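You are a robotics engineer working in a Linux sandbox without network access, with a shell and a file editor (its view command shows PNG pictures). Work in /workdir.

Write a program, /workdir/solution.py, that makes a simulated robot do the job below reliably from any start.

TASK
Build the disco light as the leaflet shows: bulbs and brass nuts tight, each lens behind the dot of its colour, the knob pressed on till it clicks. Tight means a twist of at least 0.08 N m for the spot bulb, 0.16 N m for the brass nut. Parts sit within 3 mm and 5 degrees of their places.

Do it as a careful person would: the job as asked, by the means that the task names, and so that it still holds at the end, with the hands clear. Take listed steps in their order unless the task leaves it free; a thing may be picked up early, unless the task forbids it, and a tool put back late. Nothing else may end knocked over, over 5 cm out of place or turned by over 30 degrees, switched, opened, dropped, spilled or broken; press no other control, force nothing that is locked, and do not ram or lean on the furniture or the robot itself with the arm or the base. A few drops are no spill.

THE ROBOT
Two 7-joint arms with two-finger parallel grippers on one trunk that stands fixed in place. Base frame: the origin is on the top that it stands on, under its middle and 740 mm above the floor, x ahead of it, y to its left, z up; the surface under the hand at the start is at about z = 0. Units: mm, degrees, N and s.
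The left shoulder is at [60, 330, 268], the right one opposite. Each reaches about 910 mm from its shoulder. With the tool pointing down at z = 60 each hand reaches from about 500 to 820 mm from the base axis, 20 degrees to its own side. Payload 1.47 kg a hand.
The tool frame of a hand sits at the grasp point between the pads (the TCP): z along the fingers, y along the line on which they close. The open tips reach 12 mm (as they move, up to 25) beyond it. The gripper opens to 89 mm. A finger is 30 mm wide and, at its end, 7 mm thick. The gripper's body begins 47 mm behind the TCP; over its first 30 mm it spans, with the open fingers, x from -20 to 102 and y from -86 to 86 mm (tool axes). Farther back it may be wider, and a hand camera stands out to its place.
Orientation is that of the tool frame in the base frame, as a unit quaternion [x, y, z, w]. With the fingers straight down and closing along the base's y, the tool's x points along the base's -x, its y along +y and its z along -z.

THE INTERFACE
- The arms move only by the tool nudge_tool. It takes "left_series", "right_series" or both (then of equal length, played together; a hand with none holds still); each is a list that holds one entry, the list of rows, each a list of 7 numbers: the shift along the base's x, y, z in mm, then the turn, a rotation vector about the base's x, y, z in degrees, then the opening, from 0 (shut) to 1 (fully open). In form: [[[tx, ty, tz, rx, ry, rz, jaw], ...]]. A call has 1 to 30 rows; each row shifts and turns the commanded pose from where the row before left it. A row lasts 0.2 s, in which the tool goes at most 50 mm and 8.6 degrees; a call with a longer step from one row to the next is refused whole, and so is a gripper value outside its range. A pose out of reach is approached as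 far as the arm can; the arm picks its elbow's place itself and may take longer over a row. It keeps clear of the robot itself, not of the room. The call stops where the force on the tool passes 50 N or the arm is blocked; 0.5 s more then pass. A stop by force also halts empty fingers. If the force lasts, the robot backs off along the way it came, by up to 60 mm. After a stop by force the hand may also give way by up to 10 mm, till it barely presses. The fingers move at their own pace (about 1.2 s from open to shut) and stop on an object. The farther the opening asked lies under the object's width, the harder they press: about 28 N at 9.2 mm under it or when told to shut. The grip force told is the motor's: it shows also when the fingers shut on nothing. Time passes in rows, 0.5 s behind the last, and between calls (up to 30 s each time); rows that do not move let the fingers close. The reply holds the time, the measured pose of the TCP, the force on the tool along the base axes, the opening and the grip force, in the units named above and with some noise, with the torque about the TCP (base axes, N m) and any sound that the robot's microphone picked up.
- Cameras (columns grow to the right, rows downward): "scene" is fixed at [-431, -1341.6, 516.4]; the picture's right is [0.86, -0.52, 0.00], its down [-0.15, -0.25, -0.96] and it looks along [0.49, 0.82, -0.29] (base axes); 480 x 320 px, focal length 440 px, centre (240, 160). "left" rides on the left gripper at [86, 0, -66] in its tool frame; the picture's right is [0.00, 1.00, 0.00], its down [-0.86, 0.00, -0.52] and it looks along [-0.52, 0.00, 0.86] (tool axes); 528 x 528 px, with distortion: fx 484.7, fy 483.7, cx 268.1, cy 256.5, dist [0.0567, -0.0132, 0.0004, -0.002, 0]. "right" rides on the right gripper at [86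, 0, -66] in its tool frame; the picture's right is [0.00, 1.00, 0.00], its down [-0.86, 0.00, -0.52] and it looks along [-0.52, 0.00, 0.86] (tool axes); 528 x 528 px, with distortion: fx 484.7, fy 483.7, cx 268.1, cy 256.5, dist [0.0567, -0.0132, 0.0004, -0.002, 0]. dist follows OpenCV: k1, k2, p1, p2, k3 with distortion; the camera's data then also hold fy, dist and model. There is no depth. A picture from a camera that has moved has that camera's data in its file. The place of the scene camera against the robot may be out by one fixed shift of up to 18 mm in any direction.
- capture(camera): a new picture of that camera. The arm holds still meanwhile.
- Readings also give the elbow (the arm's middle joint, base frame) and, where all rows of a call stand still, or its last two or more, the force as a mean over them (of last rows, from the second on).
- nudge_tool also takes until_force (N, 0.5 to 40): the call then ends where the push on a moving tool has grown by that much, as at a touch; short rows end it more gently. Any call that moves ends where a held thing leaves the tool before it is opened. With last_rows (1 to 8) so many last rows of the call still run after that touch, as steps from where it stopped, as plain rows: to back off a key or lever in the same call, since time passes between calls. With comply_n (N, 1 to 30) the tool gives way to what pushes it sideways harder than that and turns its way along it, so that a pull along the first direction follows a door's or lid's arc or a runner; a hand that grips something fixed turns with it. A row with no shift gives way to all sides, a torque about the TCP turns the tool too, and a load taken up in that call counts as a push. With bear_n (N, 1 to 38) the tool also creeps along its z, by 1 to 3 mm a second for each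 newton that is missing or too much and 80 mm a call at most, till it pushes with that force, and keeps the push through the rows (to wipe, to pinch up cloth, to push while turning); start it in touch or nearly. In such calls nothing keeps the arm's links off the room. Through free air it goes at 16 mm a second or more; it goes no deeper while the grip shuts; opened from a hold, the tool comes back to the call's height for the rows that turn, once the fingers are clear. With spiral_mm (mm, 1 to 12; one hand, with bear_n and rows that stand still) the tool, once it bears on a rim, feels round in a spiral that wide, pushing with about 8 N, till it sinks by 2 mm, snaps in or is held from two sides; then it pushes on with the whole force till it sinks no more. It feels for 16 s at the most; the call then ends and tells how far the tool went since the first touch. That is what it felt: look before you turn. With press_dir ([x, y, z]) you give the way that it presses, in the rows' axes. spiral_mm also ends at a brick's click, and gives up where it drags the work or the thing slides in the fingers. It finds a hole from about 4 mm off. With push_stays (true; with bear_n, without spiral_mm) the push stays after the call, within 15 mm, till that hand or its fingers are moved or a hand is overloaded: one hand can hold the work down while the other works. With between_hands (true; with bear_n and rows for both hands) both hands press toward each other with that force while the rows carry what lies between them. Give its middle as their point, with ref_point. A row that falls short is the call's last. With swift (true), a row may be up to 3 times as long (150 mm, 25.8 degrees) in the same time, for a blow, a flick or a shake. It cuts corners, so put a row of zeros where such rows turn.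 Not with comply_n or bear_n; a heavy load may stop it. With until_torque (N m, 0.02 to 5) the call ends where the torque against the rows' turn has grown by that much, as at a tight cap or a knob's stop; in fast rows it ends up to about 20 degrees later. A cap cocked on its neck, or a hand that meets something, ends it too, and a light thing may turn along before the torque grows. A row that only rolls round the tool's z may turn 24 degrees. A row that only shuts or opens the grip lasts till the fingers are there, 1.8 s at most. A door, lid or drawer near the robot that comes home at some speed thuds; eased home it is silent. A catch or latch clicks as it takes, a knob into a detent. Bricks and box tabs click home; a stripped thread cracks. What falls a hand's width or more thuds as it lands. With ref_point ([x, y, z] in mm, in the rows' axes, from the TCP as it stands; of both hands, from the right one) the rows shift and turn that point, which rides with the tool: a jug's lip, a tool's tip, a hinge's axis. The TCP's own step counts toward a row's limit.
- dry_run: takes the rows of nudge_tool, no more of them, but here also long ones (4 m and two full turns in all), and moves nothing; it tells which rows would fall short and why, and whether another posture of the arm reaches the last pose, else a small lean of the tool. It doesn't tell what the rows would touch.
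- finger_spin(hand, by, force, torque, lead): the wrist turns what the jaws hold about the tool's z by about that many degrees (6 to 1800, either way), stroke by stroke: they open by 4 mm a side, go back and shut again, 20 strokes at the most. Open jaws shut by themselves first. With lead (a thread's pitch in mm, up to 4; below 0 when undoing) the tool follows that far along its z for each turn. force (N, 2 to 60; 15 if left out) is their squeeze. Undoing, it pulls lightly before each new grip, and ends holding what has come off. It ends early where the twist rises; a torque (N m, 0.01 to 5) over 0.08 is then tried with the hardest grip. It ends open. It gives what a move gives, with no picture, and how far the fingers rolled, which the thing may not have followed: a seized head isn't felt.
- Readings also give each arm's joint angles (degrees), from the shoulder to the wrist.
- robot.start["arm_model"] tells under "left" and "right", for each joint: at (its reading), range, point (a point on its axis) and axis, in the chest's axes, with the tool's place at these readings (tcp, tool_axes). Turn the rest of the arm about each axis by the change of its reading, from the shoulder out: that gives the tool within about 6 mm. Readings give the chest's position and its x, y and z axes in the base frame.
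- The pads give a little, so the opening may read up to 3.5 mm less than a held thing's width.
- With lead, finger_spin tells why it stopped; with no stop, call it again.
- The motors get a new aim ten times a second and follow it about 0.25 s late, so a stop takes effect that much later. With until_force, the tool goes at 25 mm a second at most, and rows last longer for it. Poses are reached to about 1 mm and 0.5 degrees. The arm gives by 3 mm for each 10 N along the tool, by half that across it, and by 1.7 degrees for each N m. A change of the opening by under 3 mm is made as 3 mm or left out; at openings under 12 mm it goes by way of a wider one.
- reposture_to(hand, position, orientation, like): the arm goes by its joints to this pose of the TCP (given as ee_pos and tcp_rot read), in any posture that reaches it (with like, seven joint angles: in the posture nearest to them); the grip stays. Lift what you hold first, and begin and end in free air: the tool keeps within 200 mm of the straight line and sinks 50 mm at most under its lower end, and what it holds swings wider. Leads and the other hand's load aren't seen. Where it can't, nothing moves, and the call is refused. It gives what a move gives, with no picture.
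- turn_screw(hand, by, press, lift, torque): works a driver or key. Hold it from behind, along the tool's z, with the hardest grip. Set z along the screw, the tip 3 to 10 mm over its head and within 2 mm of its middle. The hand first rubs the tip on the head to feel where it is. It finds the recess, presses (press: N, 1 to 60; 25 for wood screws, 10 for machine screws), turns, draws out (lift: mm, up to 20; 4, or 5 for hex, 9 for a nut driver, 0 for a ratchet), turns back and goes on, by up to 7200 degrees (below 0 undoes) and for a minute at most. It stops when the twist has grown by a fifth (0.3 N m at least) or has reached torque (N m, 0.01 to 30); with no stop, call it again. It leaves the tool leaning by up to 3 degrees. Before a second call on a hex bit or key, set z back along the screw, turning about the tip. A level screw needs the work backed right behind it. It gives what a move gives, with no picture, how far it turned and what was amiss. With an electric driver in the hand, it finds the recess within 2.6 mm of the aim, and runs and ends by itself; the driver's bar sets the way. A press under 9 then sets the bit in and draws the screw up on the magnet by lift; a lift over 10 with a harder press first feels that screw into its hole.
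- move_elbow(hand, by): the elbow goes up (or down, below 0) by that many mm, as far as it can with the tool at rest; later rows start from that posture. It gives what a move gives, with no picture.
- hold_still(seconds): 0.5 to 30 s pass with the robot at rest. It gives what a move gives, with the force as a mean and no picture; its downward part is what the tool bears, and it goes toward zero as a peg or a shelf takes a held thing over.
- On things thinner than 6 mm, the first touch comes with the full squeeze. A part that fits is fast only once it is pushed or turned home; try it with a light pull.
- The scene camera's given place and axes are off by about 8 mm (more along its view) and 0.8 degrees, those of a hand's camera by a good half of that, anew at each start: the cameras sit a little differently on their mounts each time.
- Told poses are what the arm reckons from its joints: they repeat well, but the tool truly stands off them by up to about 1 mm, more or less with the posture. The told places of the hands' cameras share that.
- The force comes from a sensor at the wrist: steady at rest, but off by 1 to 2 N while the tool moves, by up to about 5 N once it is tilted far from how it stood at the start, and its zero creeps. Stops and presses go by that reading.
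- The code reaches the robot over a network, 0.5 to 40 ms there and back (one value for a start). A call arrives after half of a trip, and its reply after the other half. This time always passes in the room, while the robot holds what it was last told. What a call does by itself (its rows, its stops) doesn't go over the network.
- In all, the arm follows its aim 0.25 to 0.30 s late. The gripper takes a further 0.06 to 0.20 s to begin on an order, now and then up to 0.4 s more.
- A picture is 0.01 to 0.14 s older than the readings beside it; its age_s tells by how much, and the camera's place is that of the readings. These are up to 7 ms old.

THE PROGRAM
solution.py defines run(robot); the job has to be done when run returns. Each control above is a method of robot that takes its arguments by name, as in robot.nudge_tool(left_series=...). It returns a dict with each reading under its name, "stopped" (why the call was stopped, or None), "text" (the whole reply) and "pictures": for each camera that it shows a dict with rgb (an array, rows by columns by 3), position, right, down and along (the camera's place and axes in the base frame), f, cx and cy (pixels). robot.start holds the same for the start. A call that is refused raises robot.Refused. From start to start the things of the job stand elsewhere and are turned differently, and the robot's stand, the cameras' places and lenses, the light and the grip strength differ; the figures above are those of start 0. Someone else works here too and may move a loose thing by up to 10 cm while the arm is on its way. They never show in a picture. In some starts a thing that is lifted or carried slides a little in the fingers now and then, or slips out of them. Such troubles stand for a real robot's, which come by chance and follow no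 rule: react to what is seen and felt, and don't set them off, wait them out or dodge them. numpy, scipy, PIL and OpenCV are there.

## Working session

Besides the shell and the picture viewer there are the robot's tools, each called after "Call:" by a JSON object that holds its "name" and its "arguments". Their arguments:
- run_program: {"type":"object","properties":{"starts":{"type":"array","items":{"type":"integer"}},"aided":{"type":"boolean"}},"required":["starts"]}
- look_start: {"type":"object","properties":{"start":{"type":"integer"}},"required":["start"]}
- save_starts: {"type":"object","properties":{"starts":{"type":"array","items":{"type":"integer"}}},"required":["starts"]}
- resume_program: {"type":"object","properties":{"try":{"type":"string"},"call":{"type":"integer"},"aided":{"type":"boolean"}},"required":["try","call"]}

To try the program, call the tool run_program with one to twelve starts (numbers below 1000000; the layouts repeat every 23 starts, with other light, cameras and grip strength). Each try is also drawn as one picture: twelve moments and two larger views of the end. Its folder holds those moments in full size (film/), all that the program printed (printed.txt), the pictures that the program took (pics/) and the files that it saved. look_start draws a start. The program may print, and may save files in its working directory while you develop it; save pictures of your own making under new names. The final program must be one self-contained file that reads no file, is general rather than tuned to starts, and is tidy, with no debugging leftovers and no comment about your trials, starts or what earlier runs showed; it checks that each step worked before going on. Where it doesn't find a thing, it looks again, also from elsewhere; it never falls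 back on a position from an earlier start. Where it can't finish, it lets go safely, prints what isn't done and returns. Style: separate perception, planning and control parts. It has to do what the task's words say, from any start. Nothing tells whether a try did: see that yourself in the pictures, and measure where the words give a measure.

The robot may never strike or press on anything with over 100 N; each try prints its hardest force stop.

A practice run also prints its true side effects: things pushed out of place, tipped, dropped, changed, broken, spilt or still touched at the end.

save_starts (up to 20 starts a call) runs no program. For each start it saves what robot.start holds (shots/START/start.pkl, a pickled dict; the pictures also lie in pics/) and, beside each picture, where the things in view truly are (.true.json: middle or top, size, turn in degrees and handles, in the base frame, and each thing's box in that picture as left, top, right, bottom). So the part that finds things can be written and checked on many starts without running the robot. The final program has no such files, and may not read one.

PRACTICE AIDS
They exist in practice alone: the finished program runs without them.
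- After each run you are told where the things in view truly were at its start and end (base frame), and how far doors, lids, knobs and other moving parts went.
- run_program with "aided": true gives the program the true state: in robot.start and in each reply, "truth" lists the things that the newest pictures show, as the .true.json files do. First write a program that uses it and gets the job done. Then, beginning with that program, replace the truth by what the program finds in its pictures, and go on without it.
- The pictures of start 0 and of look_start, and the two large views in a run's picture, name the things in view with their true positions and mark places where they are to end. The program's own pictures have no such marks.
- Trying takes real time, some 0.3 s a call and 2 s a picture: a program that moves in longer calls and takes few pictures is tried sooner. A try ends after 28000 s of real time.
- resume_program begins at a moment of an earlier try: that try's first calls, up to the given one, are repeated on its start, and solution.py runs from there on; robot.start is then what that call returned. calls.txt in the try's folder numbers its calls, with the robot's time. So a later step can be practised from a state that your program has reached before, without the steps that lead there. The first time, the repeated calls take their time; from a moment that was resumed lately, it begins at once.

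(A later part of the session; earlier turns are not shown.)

```bash
cd /workdir && cat dev.py dev_survey.py t6.py t7.py t1.py lay.py; ls; ls runs; python3 lay.py
```

```text
import glob,pickle,time,sys
for _f in sorted(glob.glob('/workdir/src/*.py')): exec(compile(open(_f).read(),_f,'exec'))
from mos import mosaic
np.set_printoptions(precision=2,suppress=True,linewidth=170)
def loadrun(path):
    log=pickle.load(open(path+'/log.pkl','rb')); cams={h:Camera() for h in HANDS}; V=[]
    for l in log:
        v=View(l['pic'],l['p'],l['w'],cams[l['hand']]); v.tag=l['tag']; v.truth=l.get('truth',[]); v.hand=l['hand']; V.append(v)
    for h in HANDS:
        vs=[v for v in V if v.hand==h][:18]
        if vs: cams[h].learn_colour(vs)
    T={}
    for v in V:
        for t in v.truth: T[t['name'],round(t['centre'][0]/4),round(t['centre'][1]/4)]=t
    return V,cams,list(T.values())
def overlay(v,shape,pose,hiding=(),scale=3,pad=14,size=None,gamma=0.7):
    e=Edges(v,shape,pose,hiding)
    if len(e.points)<3: return None
    e.match(2.0)
    lo=np.maximum(e.spots.min(0)-pad,0).astype(int); hi=np.minimum(e.spots.max(0)+pad,528).astype(int)
    if size: scale=size/max(hi-lo)
    im=(255*(v.rgb[lo[1]:hi[1],lo[0]:hi[0],::-1]/255)**gamma).astype('u1'); im=cv2.resize(im,None,fx=scale,fy=scale,interpolation=cv2.INTER_CUBIC)
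    ok=(np.abs(e.misses(pose))<1.2)&(e.weight>0)
    for s,o in zip(e.spots,ok): cv2.circle(im,tuple(np.round((s-lo+0.5)*scale-0.5).astype(int).tolist()),1,(255,0,255) if o else (0,255,255),-1)
    return im
def calib(V,cam):
    S=[v for v in V if v.tag=='survey']
    c=search(S,SOCKETS_PATTERN,np.array([300,-200,0.]),250)
    best=max((fit(S,BARE_CASE,c[0][1]*Pose([0,0,0],yawed(a))*Pose([0,-LAMP_Y,0]),ON_BENCH_TURNING,reach=10) for a in(0,180)),key=lambda r:r[1])
    return calibrate(cam,[v for v in V if v.tag in('survey','calib')],BARE_CASE,best[0])
def circle(V,pose,x,y,z,r,free=(0,1,2)):
    for it in range(3):
        sh=Shape([],[ring(r,0)]); p,s=fit(V,sh,pose*Pose([x,y,z]),free,reach=0); x,y,z=pose.inverse()(p.place)
        E=[e.match(2.0) for e in shown_edges(V,sh,p)]
        m=np.concatenate([(e.misses(p)*np.linalg.norm(e.view.eye.place-p.place)/484)[e.weight>0.5] for e in E]); r-=np.median(m)
    return np.round([x,y,z,r,s],2)

import pickle
def run(robot):
    A={h:Arm(robot,h) for h in HANDS}; log=[]; truth={}
    def travel(h,pose):
        a=A[h]; q1=a.kinematics.posture(pose)
        if q1 is None: print('no ik',h,np.round(pose.place)); return False
        q0=a.joints; n=int(np.abs(q1-q0)[0]/50)+1
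        for i in range(1,n+1):
            q=q0+(q1-q0)*i/n; p=pose if i==n else a.kinematics.tool_pose(q)
            if not a.swing(p,q): print('refused/stopped',h,np.round(p.place),np.round(q),a.reply['stopped']); return False
        return True
    def cap(h,tag):
        r=robot.capture(camera=h); a=A[h]
        log.append(dict(tag=tag,hand=h,pic=r['pictures'][h],p=a.pose.place,R=a.pose.axes,w=a.width,truth=r['truth']))
        for t in r['truth']: truth[t['name'],round(t['centre'][0]/8),round(t['centre'][1]/8)]=t
    a=A['left']; a.move(Pose([*a.pose.place[:2],400],a.pose.axes))
    travel('left',parking_pose('left'))
    a=A['right']; a.move(Pose([*a.pose.place[:2],390],a.pose.axes))
    for p in survey_poses():
        if travel('right',p): cap('right','survey')
    c=[t for t in truth.values() if t['name']=='disco light case'][0]; mid=np.array([*c['centre'][:2],0])
    h='right'
    sw=bearing(mid-COLUMN[h]); r=max(250,flat_distance(mid,COLUMN[h]))
    for z,offs in ((320,(-120,0,120)),(215,(120,40,-40,-120))):
        for off in offs:
            if travel(h,Pose(COLUMN[h]+yawed(sw)@(r,0,z),tool_axes(sw+180+off))): cap(h,'calib')
    travel(h,Pose(COLUMN[h]+yawed(sw)@(r,0,330),tool_axes(sw+180)))
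    pickle.dump(log,open('log.pkl','wb'))
exec(open('dev.py').read())
# planning check over all layouts, from the true places
import json
NAMES={'speed knob':KNOB,'brass nut':NUT,'spot bulb':BULB,'lamp barrel':BARREL,'front plate':PLATE,**{c+' lens':LENSES[c] for c in LENS_COLOURS}}
def things(s):
    T={}
    for k in (s,s+23):
        for f in glob.glob(f'shots/{k}/pics/*.true.json'):
            for t in json.load(open(f))['things']: T[t['name'],round(t['centre'][0]/10),round(t['centre'][1]/10)]=t
    return list(T.values())
class A: pass
for s in map(int,sys.argv[1:]):
    st=pickle.load(open(f'shots/{s}/start.pkl','rb')); arms={}
    for h in HANDS: arms[h]=A(); arms[h].kinematics=Kinematics(h,st['arm_model'][h],np.array(st['chest position']))
    b=Bench()
    for t in things(s):
        p=Pose([*t['centre'][:2],0],yawed(t['yaw']))
        if 'case' in t['name']: b.case=p
        elif t['name']=='leaflet': b.leaflet=p*Pose([0,-96,0])
        elif t['name'] in NAMES:
            k=NAMES[t['name']]; b.loose.append(Part(k,Pose(p.place+(0,0,k.pattern.floor),p.axes if k is PLATE else None)))
    b.bulb_holes=[p.pose.place for p in b.loose if p.kind is BULB]
    out=[]; t0=time.time()
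    for seat in seats_in_order(LENS_COLOURS):
        if not any(p.kind is seat.kind for p in b.loose): out.append(seat.kind.name[:4]+':?')
        else:
            G=grasps(b,arms,seat)
            if not G: out.append(seat.kind.name[:4]+':NONE'); b.loose.remove([p for p in b.loose if p.kind is seat.kind][0])
            else:
                g=G[0]; lean=180-g.frame.tilt; b.loose.remove(g.part)
                out.append(f"{seat.kind.name[:4]}:{'L' if g.hand=='left' else ''}{g.cost:.0f}"+(f"/{lean:.0f}" if lean>1 else '')+(f"@{g.frame.place[0]:.0f}" if seat.kind is PLATE else ''))
        b.fitted[seat]=seat.pose(seat.kind.home)
    print(s,' '.join(out),f'{time.time()-t0:.0f}s',flush=True)
src=open('t6.py').read(); exec(src[:src.index('for s in map')])
def world(s):
    st=pickle.load(open(f'shots/{s}/start.pkl','rb')); K={h:Kinematics(h,st['arm_model'][h],np.array(st['chest position'])) for h in HANDS}
    b=Bench()
    for t in things(s):
        p=Pose([*t['centre'][:2],0],yawed(t['yaw']))
        if 'case' in t['name']: b.case=p
        elif t['name']=='leaflet': b.leaflet=p*Pose([0,-96,0])
        elif t['name'] in NAMES:
            k=NAMES[t['name']]; b.loose.append(Part(k,Pose(p.place+(0,0,k.pattern.floor),p.axes if k is PLATE else None)))
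    b.bulb_holes=[p.pose.place for p in b.loose if p.kind is BULB]
    return b,K
def why(b,K,h,kind,pose,lean,rise,but=None):
    S=obstacles(b,h,but); out=[]
    for a in range(0,360,15):
        low=pose*Pose([0,0,0],yawed(a))*grip_frame(kind,lean); P=[low,low.raised(rise),backed(low.raised(rise),HOVER)]
        q=[K[h].posture(p) for p in P]
        if any(x is None for x in q): out.append('ik'+''.join(str(i) for i,x in enumerate(q) if x is None)); continue
        r=clearances(S,hand_surface(kind.width+14),P); out.append(f'{r.min():.0f}#{r.argmin()}')
    print('  ',h[0],lean,' '.join(out))
if __name__=='__main__':
  for s in (17,18,19):
    b,K=world(s); p=[p for p in b.loose if p.kind is KNOB][0]; print(s,p.pose.place,flat_distance(p.pose.place,COLUMN['right']),b.case.inverse()(p.pose.place))
    for lean in(15,25,35): why(b,K,'right',KNOB,p.pose,lean,30,p)
  for s in (7,13):
    b,K=world(s)
    for p in b.loose:
        if p.kind is BULB:
            print(s,p.pose.place,flat_distance(p.pose.place,COLUMN['right']))
            for h in HANDS: why(b,K,h,BULB,p.pose,0,30,p)
  b,K=world(22); print(22)
  for h in HANDS: why(b,K,h,BULB,b.case*Pose([75,20,59.5]),0,12)
exec(open('dev.py').read())
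for run in sys.argv[1:]:
    V,cams,T=loadrun(run); cam=cams['right']; S=[v for v in V if v.tag=='survey']; C=[v for v in V if v.tag=='calib']
    print(run,cam.bench_colour)
    t=time.time(); c=search(S,DOTS_PATTERN,np.array([300,-200,0.]),480); print('dots',time.time()-t,[(round(s,2),p.place,round(p.yaw)) for s,p in c[:3]])
    c=search(S,SOCKETS_PATTERN,np.array([300,-200,0.]),480); print('sock',time.time()-t,[(round(s,2),p.place,round(p.yaw)) for s,p in c])
    best=max((fit(S,BARE_CASE,c[0][1]*Pose([0,0,0],yawed(a))*Pose([0,-LAMP_Y,0]),ON_BENCH_TURNING,reach=10) for a in(0,180)),key=lambda r:r[1])
    print(best[0].place,best[0].yaw,best[1],time.time()-t)
    pose,sup=calibrate(cam,V,BARE_CASE,best[0]); e=CAMERA_MOUNT.inverse()*cam.mount
    print('calib',pose.place,round(pose.yaw,2),round(sup,2),e.place,turn_vector(e.axes),time.time()-t,[(x['centre'],x['yaw']) for x in T if 'case' in x['name']])
    for v in C:
        p,s=fit([v],BARE_CASE,pose,ON_BENCH_TURNING); print('   ',(p.place-pose.place)[:2],round(p.yaw-pose.yaw,2),round(s,2),end='')
    print()
    for k in (KNOB,NUT,BULB,BARREL,*LENSES.values(),PLATE):
        t=time.time(); out=[]
        for s,p in search(V,k.pattern,np.array([300,-200,0.]),560):
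            p2,sup=fit(V,k.shape,p,ON_BENCH_TURNING if k is PLATE else ON_BENCH)
            near=min(T,key=lambda x:flat_distance(x['centre'],p2.place)+(9 if x['name'] in('bulb block','plate rest') else 0)); d=p2.place[:2]-near['centre'][:2]
            out.append(f"{s:.2f}/{sup:.2f} {near['name'][-6:] if np.abs(d).max()<8 else 'X'}{np.round(d,1) if np.abs(d).max()<8 else np.round(p2.place[:2])}")
        print(k.name,round(time.time()-t,1),'; '.join(out))
    t=time.time(); print('leaflet',[(round(s,2),p([0,96,0]),p.yaw) for s,p in search(V,LEAFLET_PATTERN,np.array([300,-200,0.]),480,most=2)],[(x['centre'],x['yaw']) for x in T if 'leaf' in x['name']],time.time()-t)
    pickle.dump((cam.mount.place,cam.mount.axes,pose.place,pose.axes),open(run+'/cal.pkl','wb'))
    ims=[overlay(v,Shape([],[m]),pose,size=230) for v in C[2:7] for m in (SOCKETS[1],DOTS[1])]
    mosaic([i for i in ims if i is not None],'v/a.png',5,1)
import json,glob,pickle,sys
for s in range(23):
    d={}
    seen=set()
    out=[]
    for c in ['scene','left','right']:
        try: t=json.load(open(f'shots/{s}/pics/000_{c}.true.json'))
        except: continue
        for th in t['things']:
            k=(th['name'],tuple(th['centre']))
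            if k in seen: continue
            seen.add(k); out.append(th)
    try: st=pickle.load(open(f'shots/{s}/start.pkl','rb'))
    except: continue
    print('==',s,st['left_ee_pos'],st['right_ee_pos'],st['chest position'],st['pictures']['scene']['position'], st['pictures']['left']['f'])
    print('; '.join(f"{t['name']} {[int(x) for x in t['centre']]} y{int(t['yaw'])}"+(str([int(x) for x in t['size']]) if t['name'] not in('lamp barrel','red lens','green lens','blue lens','brass nut','spot bulb','speed knob') else '') for t in sorted(out,key=lambda t:t['name'])))
ba.pkl
ba.py
ba2.py
build.py
common.py
cs.py
dev.py
dev_survey.py
dev_x.py
dv.py
lay.py
mos.py
pics
runs
shots
solution.py
src
start0
t1.py
t2.py
t3.py
t4.py
t5.py
t6.py
t7.py
t8.py
v
002_start1
004_start0
005_start0
006_start1
008_start1
009_start1
010_start1
011_start7
012_start12
012_start22
012_start7
013_start7
== 0 [384.2, -75.2, 303.3] [68.0, -730.9, 287.7] [0.0, -0.1, 267.9] [ -431.  -1341.6   516.4] 484.7
blue lens [283, -555, 14] y-1; brass nut [168, -454, 8] y-29; brass nut [159, -513, 8] y-34; bulb block [118, -56, 13] y-85[170, 60, 26]; disco light case [256, -249, 73] y-87[310, 130, 147]; front plate [234, 118, 16] y-78[300, 58, 4]; green lens [275, -475, 14] y1; lamp barrel [375, -472, 38] y-12; lamp barrel [471, -552, 38] y29; lamp barrel [371, -630, 38] y21; leaflet [527, -147, 133] y-85[420, 193, 265]; plate rest [234, 118, 7] y-78[232, 80, 14]; red lens [169, -585, 14] y-22; speed knob [139, -398, 10] y12; spot bulb [112, 4, 38] y5; spot bulb [118, -56, 38] y5
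== 1 [512.2, -19.3, 301.1] [68.4, -730.5, 303.7] [-0.0, 0.1, 267.8] [ -432.5 -1002.5   459.9] 484.7
blue lens [216, -560, 14] y6; brass nut [94, -418, 8] y10; brass nut [144, -559, 8] y0; disco light case [322, -253, 73] y-82[310, 130, 147]; filter packet [670, 280, 15] y-85[130, 130, 30]; front plate [406, 106, 16] y-117[300, 58, 4]; green lens [275, -465, 14] y0; lamp barrel [358, -474, 38] y-1; lamp barrel [357, -548, 38] y0; lamp barrel [409, -624, 38] y-16; leaflet [543, -295, 133] y-87[420, 193, 265]; red lens [287, -665, 14] y18; speed knob [214, -487, 10] y4; spot bulb [118, 84, 38] y12; spot bulb [130, 25, 38] y12; spot bulb [143, -34, 38] y12
== 2 [387.6, -54.4, 294.4] [68.2, -730.2, 342.4] [-0.1, 0.1, 268.1] [-351.5 -978.5  489.3] 484.7
blue lens [336, -530, 14] y14; brass nut [126, -412, 8] y7; brass nut [177, -615, 8] y-30; disco light case [324, -247, 73] y-88[310, 130, 147]; front plate [286, 125, 16] y-82[300, 58, 4]; green lens [309, -449, 14] y7; lamp barrel [454, -453, 38] y-20; lamp barrel [462, -558, 38] y15; lamp barrel [387, -640, 38] y7; leaflet [581, -133, 133] y-80[420, 193, 265]; plate rest [286, 125, 7] y-82[232, 80, 14]; red lens [272, -653, 14] y20; speed knob [244, -457, 10] y11; spot bulb [132, 38, 38] y-8; spot bulb [124, -21, 38] y-8; spot bulb [115, -80, 38] y-8
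== 3 [388.4, -44.5, 335.0] [68.6, -730.5, 270.0] [0.1, -0.1, 268.0] [ -841.7 -1524.9   720.5] 484.7
blue lens [280, -510, 14] y3; brass nut [112, -447, 8] y-31; brass nut [126, -512, 8] y22; disco light case [335, -248, 73] y-81[310, 130, 147]; front plate [374, 116, 16] y-82[300, 58, 4]; green lens [184, -345, 14] y15; lamp barrel [373, -465, 38] y17; lamp barrel [426, -569, 38] y1; lamp barrel [377, -645, 38] y-20; leaflet [569, -179, 133] y-94[420, 193, 265]; plate rest [374, 116, 7] y-82[232, 80, 14]; red lens [300, -618, 14] y-3; speed knob [241, -450, 10] y20; spot bulb [157, 53, 38] y17; spot bulb [175, -5, 38] y17; spot bulb [192, -62, 38] y17
== 4 [462.7, -3.6, 272.6] [68.5, -730.6, 366.8] [0.0, -0.1, 268.0] [ -224.3 -1133.8   390.5] 484.7
blue lens [278, -597, 14] y17; brass nut [155, -514, 8] y-29; brass nut [79, -538, 8] y18; disco light case [256, -251, 73] y-80[310, 130, 147]; filter packet [670, 280, 15] y-85[130, 130, 30]; front plate [448, 100, 16] y-112[300, 58, 4]; green lens [274, -465, 14] y2; lamp barrel [359, -476, 38] y5; lamp barrel [361, -552, 38] y8; lamp barrel [403, -635, 38] y3; leaflet [567, -344, 133] y-91[420, 193, 265]; plate rest [448, 100, 7] y-112[232, 80, 14]; red lens [149, -600, 14] y8; speed knob [214, -465, 10] y15
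== 5 [388.3, -50.5, 278.9] [68.3, -730.4, 368.9] [0.0, 0.1, 268.0] [   84.4 -1223.2   431.1] 484.7
blue lens [286, -499, 14] y11; brass nut [169, -512, 8] y34; brass nut [179, -576, 8] y2; bulb block [138, 34, 13] y-74[170, 60, 26]; disco light case [317, -252, 73] y-79[310, 130, 147]; front plate [437, 100, 16] y-84[300, 58, 4]; green lens [162, -375, 14] y26; lamp barrel [401, -469, 38] y-6; lamp barrel [372, -552, 38] y16; lamp barrel [462, -641, 38] y9; plate rest [437, 100, 7] y-84[232, 80, 14]; red lens [234, -669, 14] y33; speed knob [199, -454, 10] y20; spot bulb [122, 92, 38] y16; spot bulb [138, 34, 38] y16; spot bulb [154, -24, 38] y16
== 6 [388.1, -52.4, 326.0] [68.2, -730.4, 289.2] [-0.0, -0.1, 267.9] [  170.3 -1182.7   513.7] 484.7
blue lens [249, -572, 14] y-1; brass nut [130, -435, 8] y15; brass nut [138, -530, 8] y-18; bulb block [199, 36, 13] y-110[170, 60, 26]; disco light case [291, -254, 73] y-83[310, 130, 147]; front plate [397, 90, 16] y-111[300, 58, 4]; green lens [275, -472, 14] y-4; lamp barrel [427, -450, 38] y11; lamp barrel [391, -542, 38] y-24; lamp barrel [421, -627, 38] y-16; plate rest [397, 90, 7] y-111[232, 80, 14]; red lens [250, -650, 14] y2; speed knob [174, -364, 10] y-19; spot bulb [220, 92, 38] y-20; spot bulb [199, 36, 38] y-20; spot bulb [178, -20, 38] y-20
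== 7 [461.3, -32.1, 285.2] [368.7, -524.0, 326.9] [0.0, -0.1, 268.1] [  552.9 -1080.7   469.5] 484.7
blue lens [423, -435, 14] y26; brass nut [285, -431, 8] y32; brass nut [521, -492, 8] y48; disco light case [303, -187, 73] y-55[310, 130, 147]; front plate [62, 84, 16] y-47[300, 58, 4]; green lens [450, -345, 14] y51; lamp barrel [520, -282, 38] y15; lamp barrel [608, -315, 38] y24; lamp barrel [695, -385, 38] y40; leaflet [506, -23, 133] y-48[420, 193, 265]; red lens [598, -427, 14] y15; speed knob [377, -389, 10] y9; spot bulb [-3, -142, 38] y62; spot bulb [50, -170, 38] y62; spot bulb [103, -199, 38] y62
== 8 [316.0, -52.3, 368.7] [69.4, -730.1, 294.4] [-0.0, -0.1, 268.1] [-86.8 -22.6 763.3] 484.7
blue lens [267, -569, 14] y-7; brass nut [94, -585, 8] y-29; bulb block [136, 39, 13] y-77[170, 60, 26]; disco light case [286, -248, 73] y-79[310, 130, 147]; front plate [327, 104, 16] y-87[300, 58, 4]; green lens [275, -465, 14] y0; lamp barrel [376, -473, 38] y7; lamp barrel [350, -556, 38] y-4; lamp barrel [444, -618, 38] y5; leaflet [532, -170, 133] y-98[420, 193, 265]; plate rest [327, 104, 7] y-87[232, 80, 14]; red lens [164, -567, 14] y-20; spot bulb [123, 98, 38] y13; spot bulb [136, 39, 38] y13; spot bulb [150, -19, 38] y13
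== 9 [388.2, -51.3, 316.3] [68.2, -730.3, 282.2] [-0.1, 0.1, 268.1] [-420.4 -947.   487.9] 484.7
blue lens [221, -566, 14] y-15; brass nut [135, -444, 8] y-35; brass nut [343, -584, 8] y-7; bulb block [140, 15, 13] y-105[170, 60, 26]; disco light case [297, -248, 73] y-87[310, 130, 147]; front plate [365, 97, 16] y-108[300, 58, 4]; green lens [281, -476, 14] y-4; lamp barrel [365, -475, 38] y-2; lamp barrel [445, -555, 38] y-23; lamp barrel [362, -653, 38] y30; plate rest [365, 97, 7] y-108[232, 80, 14]; red lens [199, -659, 14] y14; speed knob [212, -456, 10] y37; spot bulb [156, 73, 38] y-15; spot bulb [140, 15, 38] y-15; spot bulb [124, -43, 38] y-15
== 10 [462.3, -17.8, 283.1] [68.0, -730.4, 331.0] [0.1, -0.1, 267.9] [ -664.9 -1698.4   517.4] 484.7
blue lens [291, -543, 14] y1; brass nut [103, -491, 8] y28; brass nut [206, -599, 8] y39; bulb block [148, -71, 13] y-84[170, 60, 26]; disco light case [334, -255, 73] y-99[310, 130, 147]; green lens [275, -465, 14] y0; lamp barrel [352, -470, 38] y4; lamp barrel [375, -560, 38] y-4; lamp barrel [404, -665, 38] y-2; leaflet [560, -292, 133] y-94[420, 193, 265]; red lens [191, -531, 14] y24; speed knob [156, -338, 10] y27; spot bulb [141, -11, 38] y6
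== 11 [385.8, -67.0, 332.9] [352.1, -527.5, 283.4] [0.0, -0.1, 268.1] [ 944.  -750.5  449.2] 484.7
blue lens [532, -429, 14] y50; brass nut [312, -472, 8] y37; brass nut [414, -487, 8] y39; disco light case [308, -190, 73] y-40[310, 130, 147]; front plate [101, 104, 16] y-56[300, 58, 4]; green lens [449, -341, 14] y51; lamp barrel [526, -282, 38] y44; lamp barrel [577, -359, 38] y45; lamp barrel [658, -319, 38] y48; leaflet [558, -7, 133] y-29[420, 193, 265]; red lens [499, -508, 14] y57; speed knob [296, -397, 10] y54; spot bulb [9, -143, 38] y53; spot bulb [57, -179, 38] y53; spot bulb [105, -215, 38] y53
== 12 [318.0, -40.4, 369.0] [389.8, -508.9, 284.4] [-0.0, 0.0, 268.1] [ 825.1 -973.6  369.9] 484.7
blue lens [348, -405, 14] y52; brass nut [372, -465, 8] y59; brass nut [415, -490, 8] y37; bulb block [93, -161, 13] y-30[170, 60, 26]; disco light case [330, -146, 73] y-45[310, 130, 147]; front plate [132, 121, 16] y-40[300, 58, 4]; green lens [302, -346, 14] y44; lamp barrel [544, -201, 38] y46; lamp barrel [610, -303, 38] y62; lamp barrel [632, -422, 38] y36; leaflet [653, -35, 133] y-44[420, 193, 265]; red lens [573, -516, 14] y18; speed knob [438, -375, 10] y78; spot bulb [41, -131, 38] y60; spot bulb [93, -161, 38] y60; spot bulb [145, -191, 38] y60
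== 13 [462.0, -31.6, 324.6] [352.0, -488.7, 353.3] [-0.0, 0.1, 268.2] [  631.7 -1063.7   407.3] 484.7
blue lens [478, -421, 14] y40; brass nut [361, -447, 8] y8; brass nut [373, -529, 8] y54; disco light case [318, -186, 73] y-44[310, 130, 147]; front plate [127, 112, 16] y-40[300, 58, 4]; green lens [305, -374, 14] y34; lamp barrel [543, -248, 38] y31; lamp barrel [609, -308, 38] y74; lamp barrel [708, -335, 38] y83; leaflet [529, 67, 133] y-52[420, 193, 265]; red lens [539, -531, 14] y53; speed knob [225, -359, 10] y8; spot bulb [40, -158, 38] y59; spot bulb [91, -189, 38] y59; spot bulb [142, -220, 38] y59
== 14 [387.2, -58.3, 334.4] [68.5, -730.4, 299.3] [-0.1, -0.1, 268.0] [-86.5 -23.6 763.7] 484.7
blue lens [396, -459, 14] y9; brass nut [179, -622, 8] y17; bulb block [180, 32, 13] y-52[170, 60, 26]; disco light case [303, -253, 73] y-93[310, 130, 147]; front plate [363, 96, 16] y-92[300, 58, 4]; green lens [175, -364, 14] y28; lamp barrel [455, -368, 38] y0; lamp barrel [388, -546, 38] y-15; lamp barrel [351, -641, 38] y-26; leaflet [620, -160, 133] y-95[420, 193, 265]; plate rest [363, 96, 7] y-92[232, 80, 14]; red lens [242, -634, 14] y-17; spot bulb [143, 80, 38] y38; spot bulb [180, 32, 38] y38; spot bulb [217, -15, 38] y38
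== 15 [387.1, -55.8, 301.4] [68.2, -730.2, 326.9] [-0.0, 0.1, 268.0] [  209.6 -1199.6   340.7] 484.7
blue lens [281, -544, 14] y0; brass nut [191, -507, 8] y-7; brass nut [90, -531, 8] y-35; disco light case [273, -246, 73] y-81[310, 130, 147]; front plate [368, 126, 16] y-94[300, 58, 4]; green lens [287, -469, 14] y-16; lamp barrel [407, -473, 38] y9; lamp barrel [354, -560, 38] y0; lamp barrel [358, -672, 38] y-21; leaflet [587, -221, 133] y-79[420, 193, 265]; plate rest [368, 126, 7] y-94[232, 80, 14]; red lens [163, -574, 14] y36; speed knob [122, -401, 10] y-36; spot bulb [157, 105, 38] y32; spot bulb [188, 54, 38] y32; spot bulb [220, 4, 38] y32
== 16 [528.7, -11.9, 283.3] [68.2, -730.2, 278.5] [-0.0, -0.0, 267.9] [ -604.7 -1229.1   402.8] 484.7
blue lens [207, -544, 14] y14; brass nut [149, -448, 8] y-25; brass nut [121, -509, 8] y13; disco light case [238, -246, 73] y-103[310, 130, 147]; filter packet [670, 280, 15] y-85[130, 130, 30]; front plate [311, 137, 16] y-80[300, 58, 4]; green lens [288, -473, 14] y15; lamp barrel [386, -414, 38] y26; lamp barrel [470, -536, 38] y21; lamp barrel [397, -653, 38] y0; leaflet [543, -271, 133] y-89[420, 193, 265]; red lens [306, -648, 14] y-32; speed knob [209, -478, 10] y-4; spot bulb [195, 119, 38] y-9; spot bulb [186, 60, 38] y-9; spot bulb [177, 0, 38] y-9
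== 17 [462.4, -15.2, 349.3] [68.6, -730.9, 356.9] [-0.0, 0.1, 267.9] [362.7 702.1 353.3] 484.7
blue lens [320, -559, 14] y13; brass nut [114, -450, 8] y-1; brass nut [84, -540, 8] y-17; disco light case [285, -250, 73] y-80[310, 130, 147]; front plate [334, 99, 16] y-96[300, 58, 4]; green lens [275, -474, 14] y6; lamp barrel [394, -476, 38] y-3; lamp barrel [404, -555, 38] y24; lamp barrel [362, -675, 38] y-7; leaflet [580, -131, 133] y-107[420, 193, 265]; plate rest [334, 99, 7] y-96[232, 80, 14]; red lens [195, -595, 14] y19; speed knob [156, -326, 10] y12; spot bulb [157, 96, 38] y9; spot bulb [166, 37, 38] y9; spot bulb [175, -22, 38] y9
== 18 [389.3, -42.7, 286.7] [68.0, -730.3, 322.9] [-0.1, -0.2, 268.1] [ -735.2 -2217.7   517.8] 484.7
blue lens [282, -584, 14] y-2; brass nut [190, -497, 8] y-2; brass nut [193, -581, 8] y-27; bulb block [131, -48, 13] y-100[170, 60, 26]; disco light case [299, -255, 73] y-87[310, 130, 147]; front plate [304, 74, 16] y-84[300, 58, 4]; green lens [289, -462, 14] y7; lamp barrel [368, -474, 38] y16; lamp barrel [394, -554, 38] y-7; lamp barrel [487, -525, 38] y-37; leaflet [610, -120, 133] y-90[420, 193, 265]; plate rest [304, 74, 7] y-84[232, 80, 14]; red lens [334, -656, 14] y6
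== 19 [385.5, -71.8, 319.9] [68.6, -730.4, 357.4] [0.1, -0.1, 268.0] [ -382.7 -1005.7   410.9] 484.7
blue lens [231, -581, 14] y15; brass nut [103, -443, 8] y-6; brass nut [162, -614, 8] y30; bulb block [189, 43, 13] y-57[170, 60, 26]; disco light case [283, -239, 73] y-89[310, 130, 147]; front plate [446, 27, 16] y-101[300, 58, 4]; green lens [281, -441, 14] y7; lamp barrel [462, -432, 38] y-19; lamp barrel [363, -490, 38] y0; lamp barrel [465, -592, 38] y-14; leaflet [626, -282, 133] y-90[420, 193, 265]; plate rest [446, 27, 7] y-101[232, 80, 14]; red lens [362, -671, 14] y2; speed knob [190, -383, 10] y-1; spot bulb [157, 94, 38] y33; spot bulb [189, 43, 38] y33
== 20 [462.6, -14.4, 286.4] [68.3, -730.5, 344.4] [0.2, -0.0, 268.2] [ -616.5 -1139.8   613.6] 484.7
blue lens [255, -570, 14] y-32; brass nut [200, -499, 8] y2; brass nut [164, -575, 8] y-27; bulb block [209, 55, 13] y-81[170, 60, 26]; disco light case [297, -248, 73] y-89[310, 130, 147]; front plate [328, 80, 16] y-89[300, 58, 4]; green lens [329, -471, 14] y-15; lamp barrel [409, -466, 38] y-8; lamp barrel [345, -555, 38] y-1; lamp barrel [477, -573, 38] y-37; leaflet [600, -159, 133] y-95[420, 193, 265]; red lens [345, -639, 14] y-22; speed knob [149, -382, 10] y34; spot bulb [200, 114, 38] y9; spot bulb [209, 55, 38] y9; spot bulb [219, -4, 38] y9
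== 21 [388.7, -48.9, 331.3] [68.3, -730.1, 326.4] [-0.2, -0.0, 268.1] [  -39.3 -1140.3   464.6] 484.7
blue lens [296, -551, 14] y-40; brass nut [90, -434, 8] y-9; brass nut [151, -539, 8] y-16; bulb block [163, -6, 13] y-123[170, 60, 26]; disco light case [323, -243, 73] y-89[310, 130, 147]; front plate [354, 132, 16] y-80[300, 58, 4]; green lens [207, -385, 14] y-2; lamp barrel [414, -477, 38] y-7; lamp barrel [382, -558, 38] y0; lamp barrel [477, -610, 38] y4; leaflet [582, -151, 133] y-77[420, 193, 265]; plate rest [354, 132, 7] y-80[232, 80, 14]; red lens [319, -641, 14] y-15; speed knob [157, -307, 10] y28; spot bulb [196, 44, 38] y-33; spot bulb [163, -6, 38] y-33
== 22 [462.4, -5.8, 360.2] [68.1, -730.3, 216.0] [-0.1, -0.0, 268.1] [-419.6 -964.3  438.5] 484.7
blue lens [209, -468, 14] y6; brass nut [149, -492, 8] y13; brass nut [59, -498, 8] y27; disco light case [203, -202, 73] y-87[310, 130, 147]; front plate [316, 169, 16] y-104[300, 58, 4]; green lens [341, -332, 14] y11; lamp barrel [320, -425, 38] y-7; lamp barrel [307, -510, 38] y4; lamp barrel [392, -588, 38] y26; leaflet [539, -267, 133] y-82[420, 193, 265]; plate rest [316, 169, 7] y-104[232, 80, 14]; red lens [191, -586, 14] y-22; speed knob [135, -398, 10] y-10; spot bulb [165, 142, 38] y6; spot bulb [172, 82, 38] y6; spot bulb [179, 22, 38] y6
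```

View /workdir/start0/pics/000_scene.png

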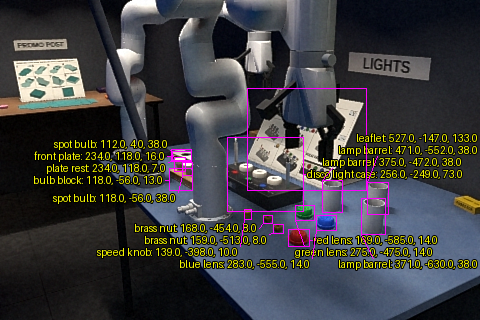

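```bash
cd /workdir && ls runs/012_start7 runs/012_start7/pics | head -60; python3 mos.py v/a.png 3 0.8 runs/012_start7/pics/*right.png 2>&1 | tail -2; python3 -c "
from PIL import Image; print(Image.open('v/a.png').size)"; cat mos.py; cat runs/010_start1/calls.txt | head -60
```

```text
runs/012_start7:
cal.pkl
calls.txt
film
film.png
log.pkl
pics
printed.txt
solution.py

runs/012_start7/pics:
000_left.json
000_left.png
000_right.json
000_right.png
000_scene.json
000_scene.png
006_right.json
006_right.png
009_right.json
009_right.png
011_right.json
011_right.png
013_right.json
013_right.png
015_right.json
015_right.png
018_right.json
018_right.png
020_right.json
020_right.png
022_right.json
022_right.png
024_right.json
024_right.png
027_right.json
027_right.png
029_right.json
029_right.png
033_right.json
033_right.png
036_right.json
036_right.png
038_right.json
038_right.png
040_right.json
040_right.png
043_right.json
043_right.png
045_right.json
045_right.png
047_right.json
047_right.png
(1266, 2954)
import sys,cv2,numpy as np
def mosaic(files,out,cols=3,scale=1.0,label=True):
    ims=[]
    for f in files:
        im=cv2.imread(f) if isinstance(f,str) else f
        if scale!=1: im=cv2.resize(im,None,fx=scale,fy=scale,interpolation=cv2.INTER_CUBIC if scale>1 else cv2.INTER_AREA)
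        if label and isinstance(f,str): cv2.putText(im,f[-34:],(3,12),0,0.42,(0,255,255),1)
        ims.append(im)
    h=max(i.shape[0] for i in ims); w=max(i.shape[1] for i in ims)
    rows=(len(ims)+cols-1)//cols
    M=np.zeros((rows*h,cols*w,3),np.uint8)
    for k,i in enumerate(ims):
        M[k//cols*h:k//cols*h+i.shape[0],k%cols*w:k%cols*w+i.shape[1]]=i
    cv2.imwrite(out,M)
if __name__=='__main__':
    mosaic(sys.argv[4:],sys.argv[1],int(sys.argv[2]),float(sys.argv[3]))
1 3.5 s reposture_to
2 5.0 s nudge_tool
3 7.6 s reposture_to
4 9.7 s nudge_tool
5 11.1 s nudge_tool
6 13.2 s nudge_tool
7 15.0 s reposture_to
8 17.2 s nudge_tool
9 20.1 s nudge_tool
10 21.1 s nudge_tool
11 22.0 s nudge_tool
12 23.0 s nudge_tool
13 23.9 s nudge_tool
14 24.9 s nudge_tool
15 25.8 s nudge_tool
16 26.8 s nudge_tool
17 27.8 s nudge_tool
18 27.8 s capture
19 29.3 s nudge_tool
20 31.7 s nudge_tool
21 31.7 s capture
22 32.9 s nudge_tool
23 35.0 s reposture_to
24 37.0 s nudge_tool
25 38.4 s nudge_tool
26 40.3 s nudge_tool
27 42.5 s reposture_to
28 44.2 s nudge_tool
29 46.4 s nudge_tool
30 120.6 s finger_spin
31 120.6 s capture
32 122.6 s nudge_tool
33 123.3 s nudge_tool
34 125.9 s reposture_to
35 127.8 s nudge_tool
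36 129.2 s nudge_tool
37 131.2 s nudge_tool
38 133.2 s reposture_to
39 135.0 s nudge_tool
40 137.1 s nudge_tool
41 212.6 s finger_spin
42 212.6 s capture
43 214.6 s nudge_tool
44 215.3 s nudge_tool
45 217.7 s reposture_to
46 219.7 s nudge_tool
47 221.1 s nudge_tool
48 223.0 s nudge_tool
49 225.0 s reposture_to
50 226.7 s nudge_tool
51 228.9 s nudge_tool
52 303.6 s finger_spin
53 303.6 s capture
54 305.6 s nudge_tool
55 306.8 s nudge_tool
56 308.9 s reposture_to
57 310.8 s nudge_tool
58 312.2 s nudge_tool
59 314.1 s nudge_tool
60 315.6 s reposture_to
```

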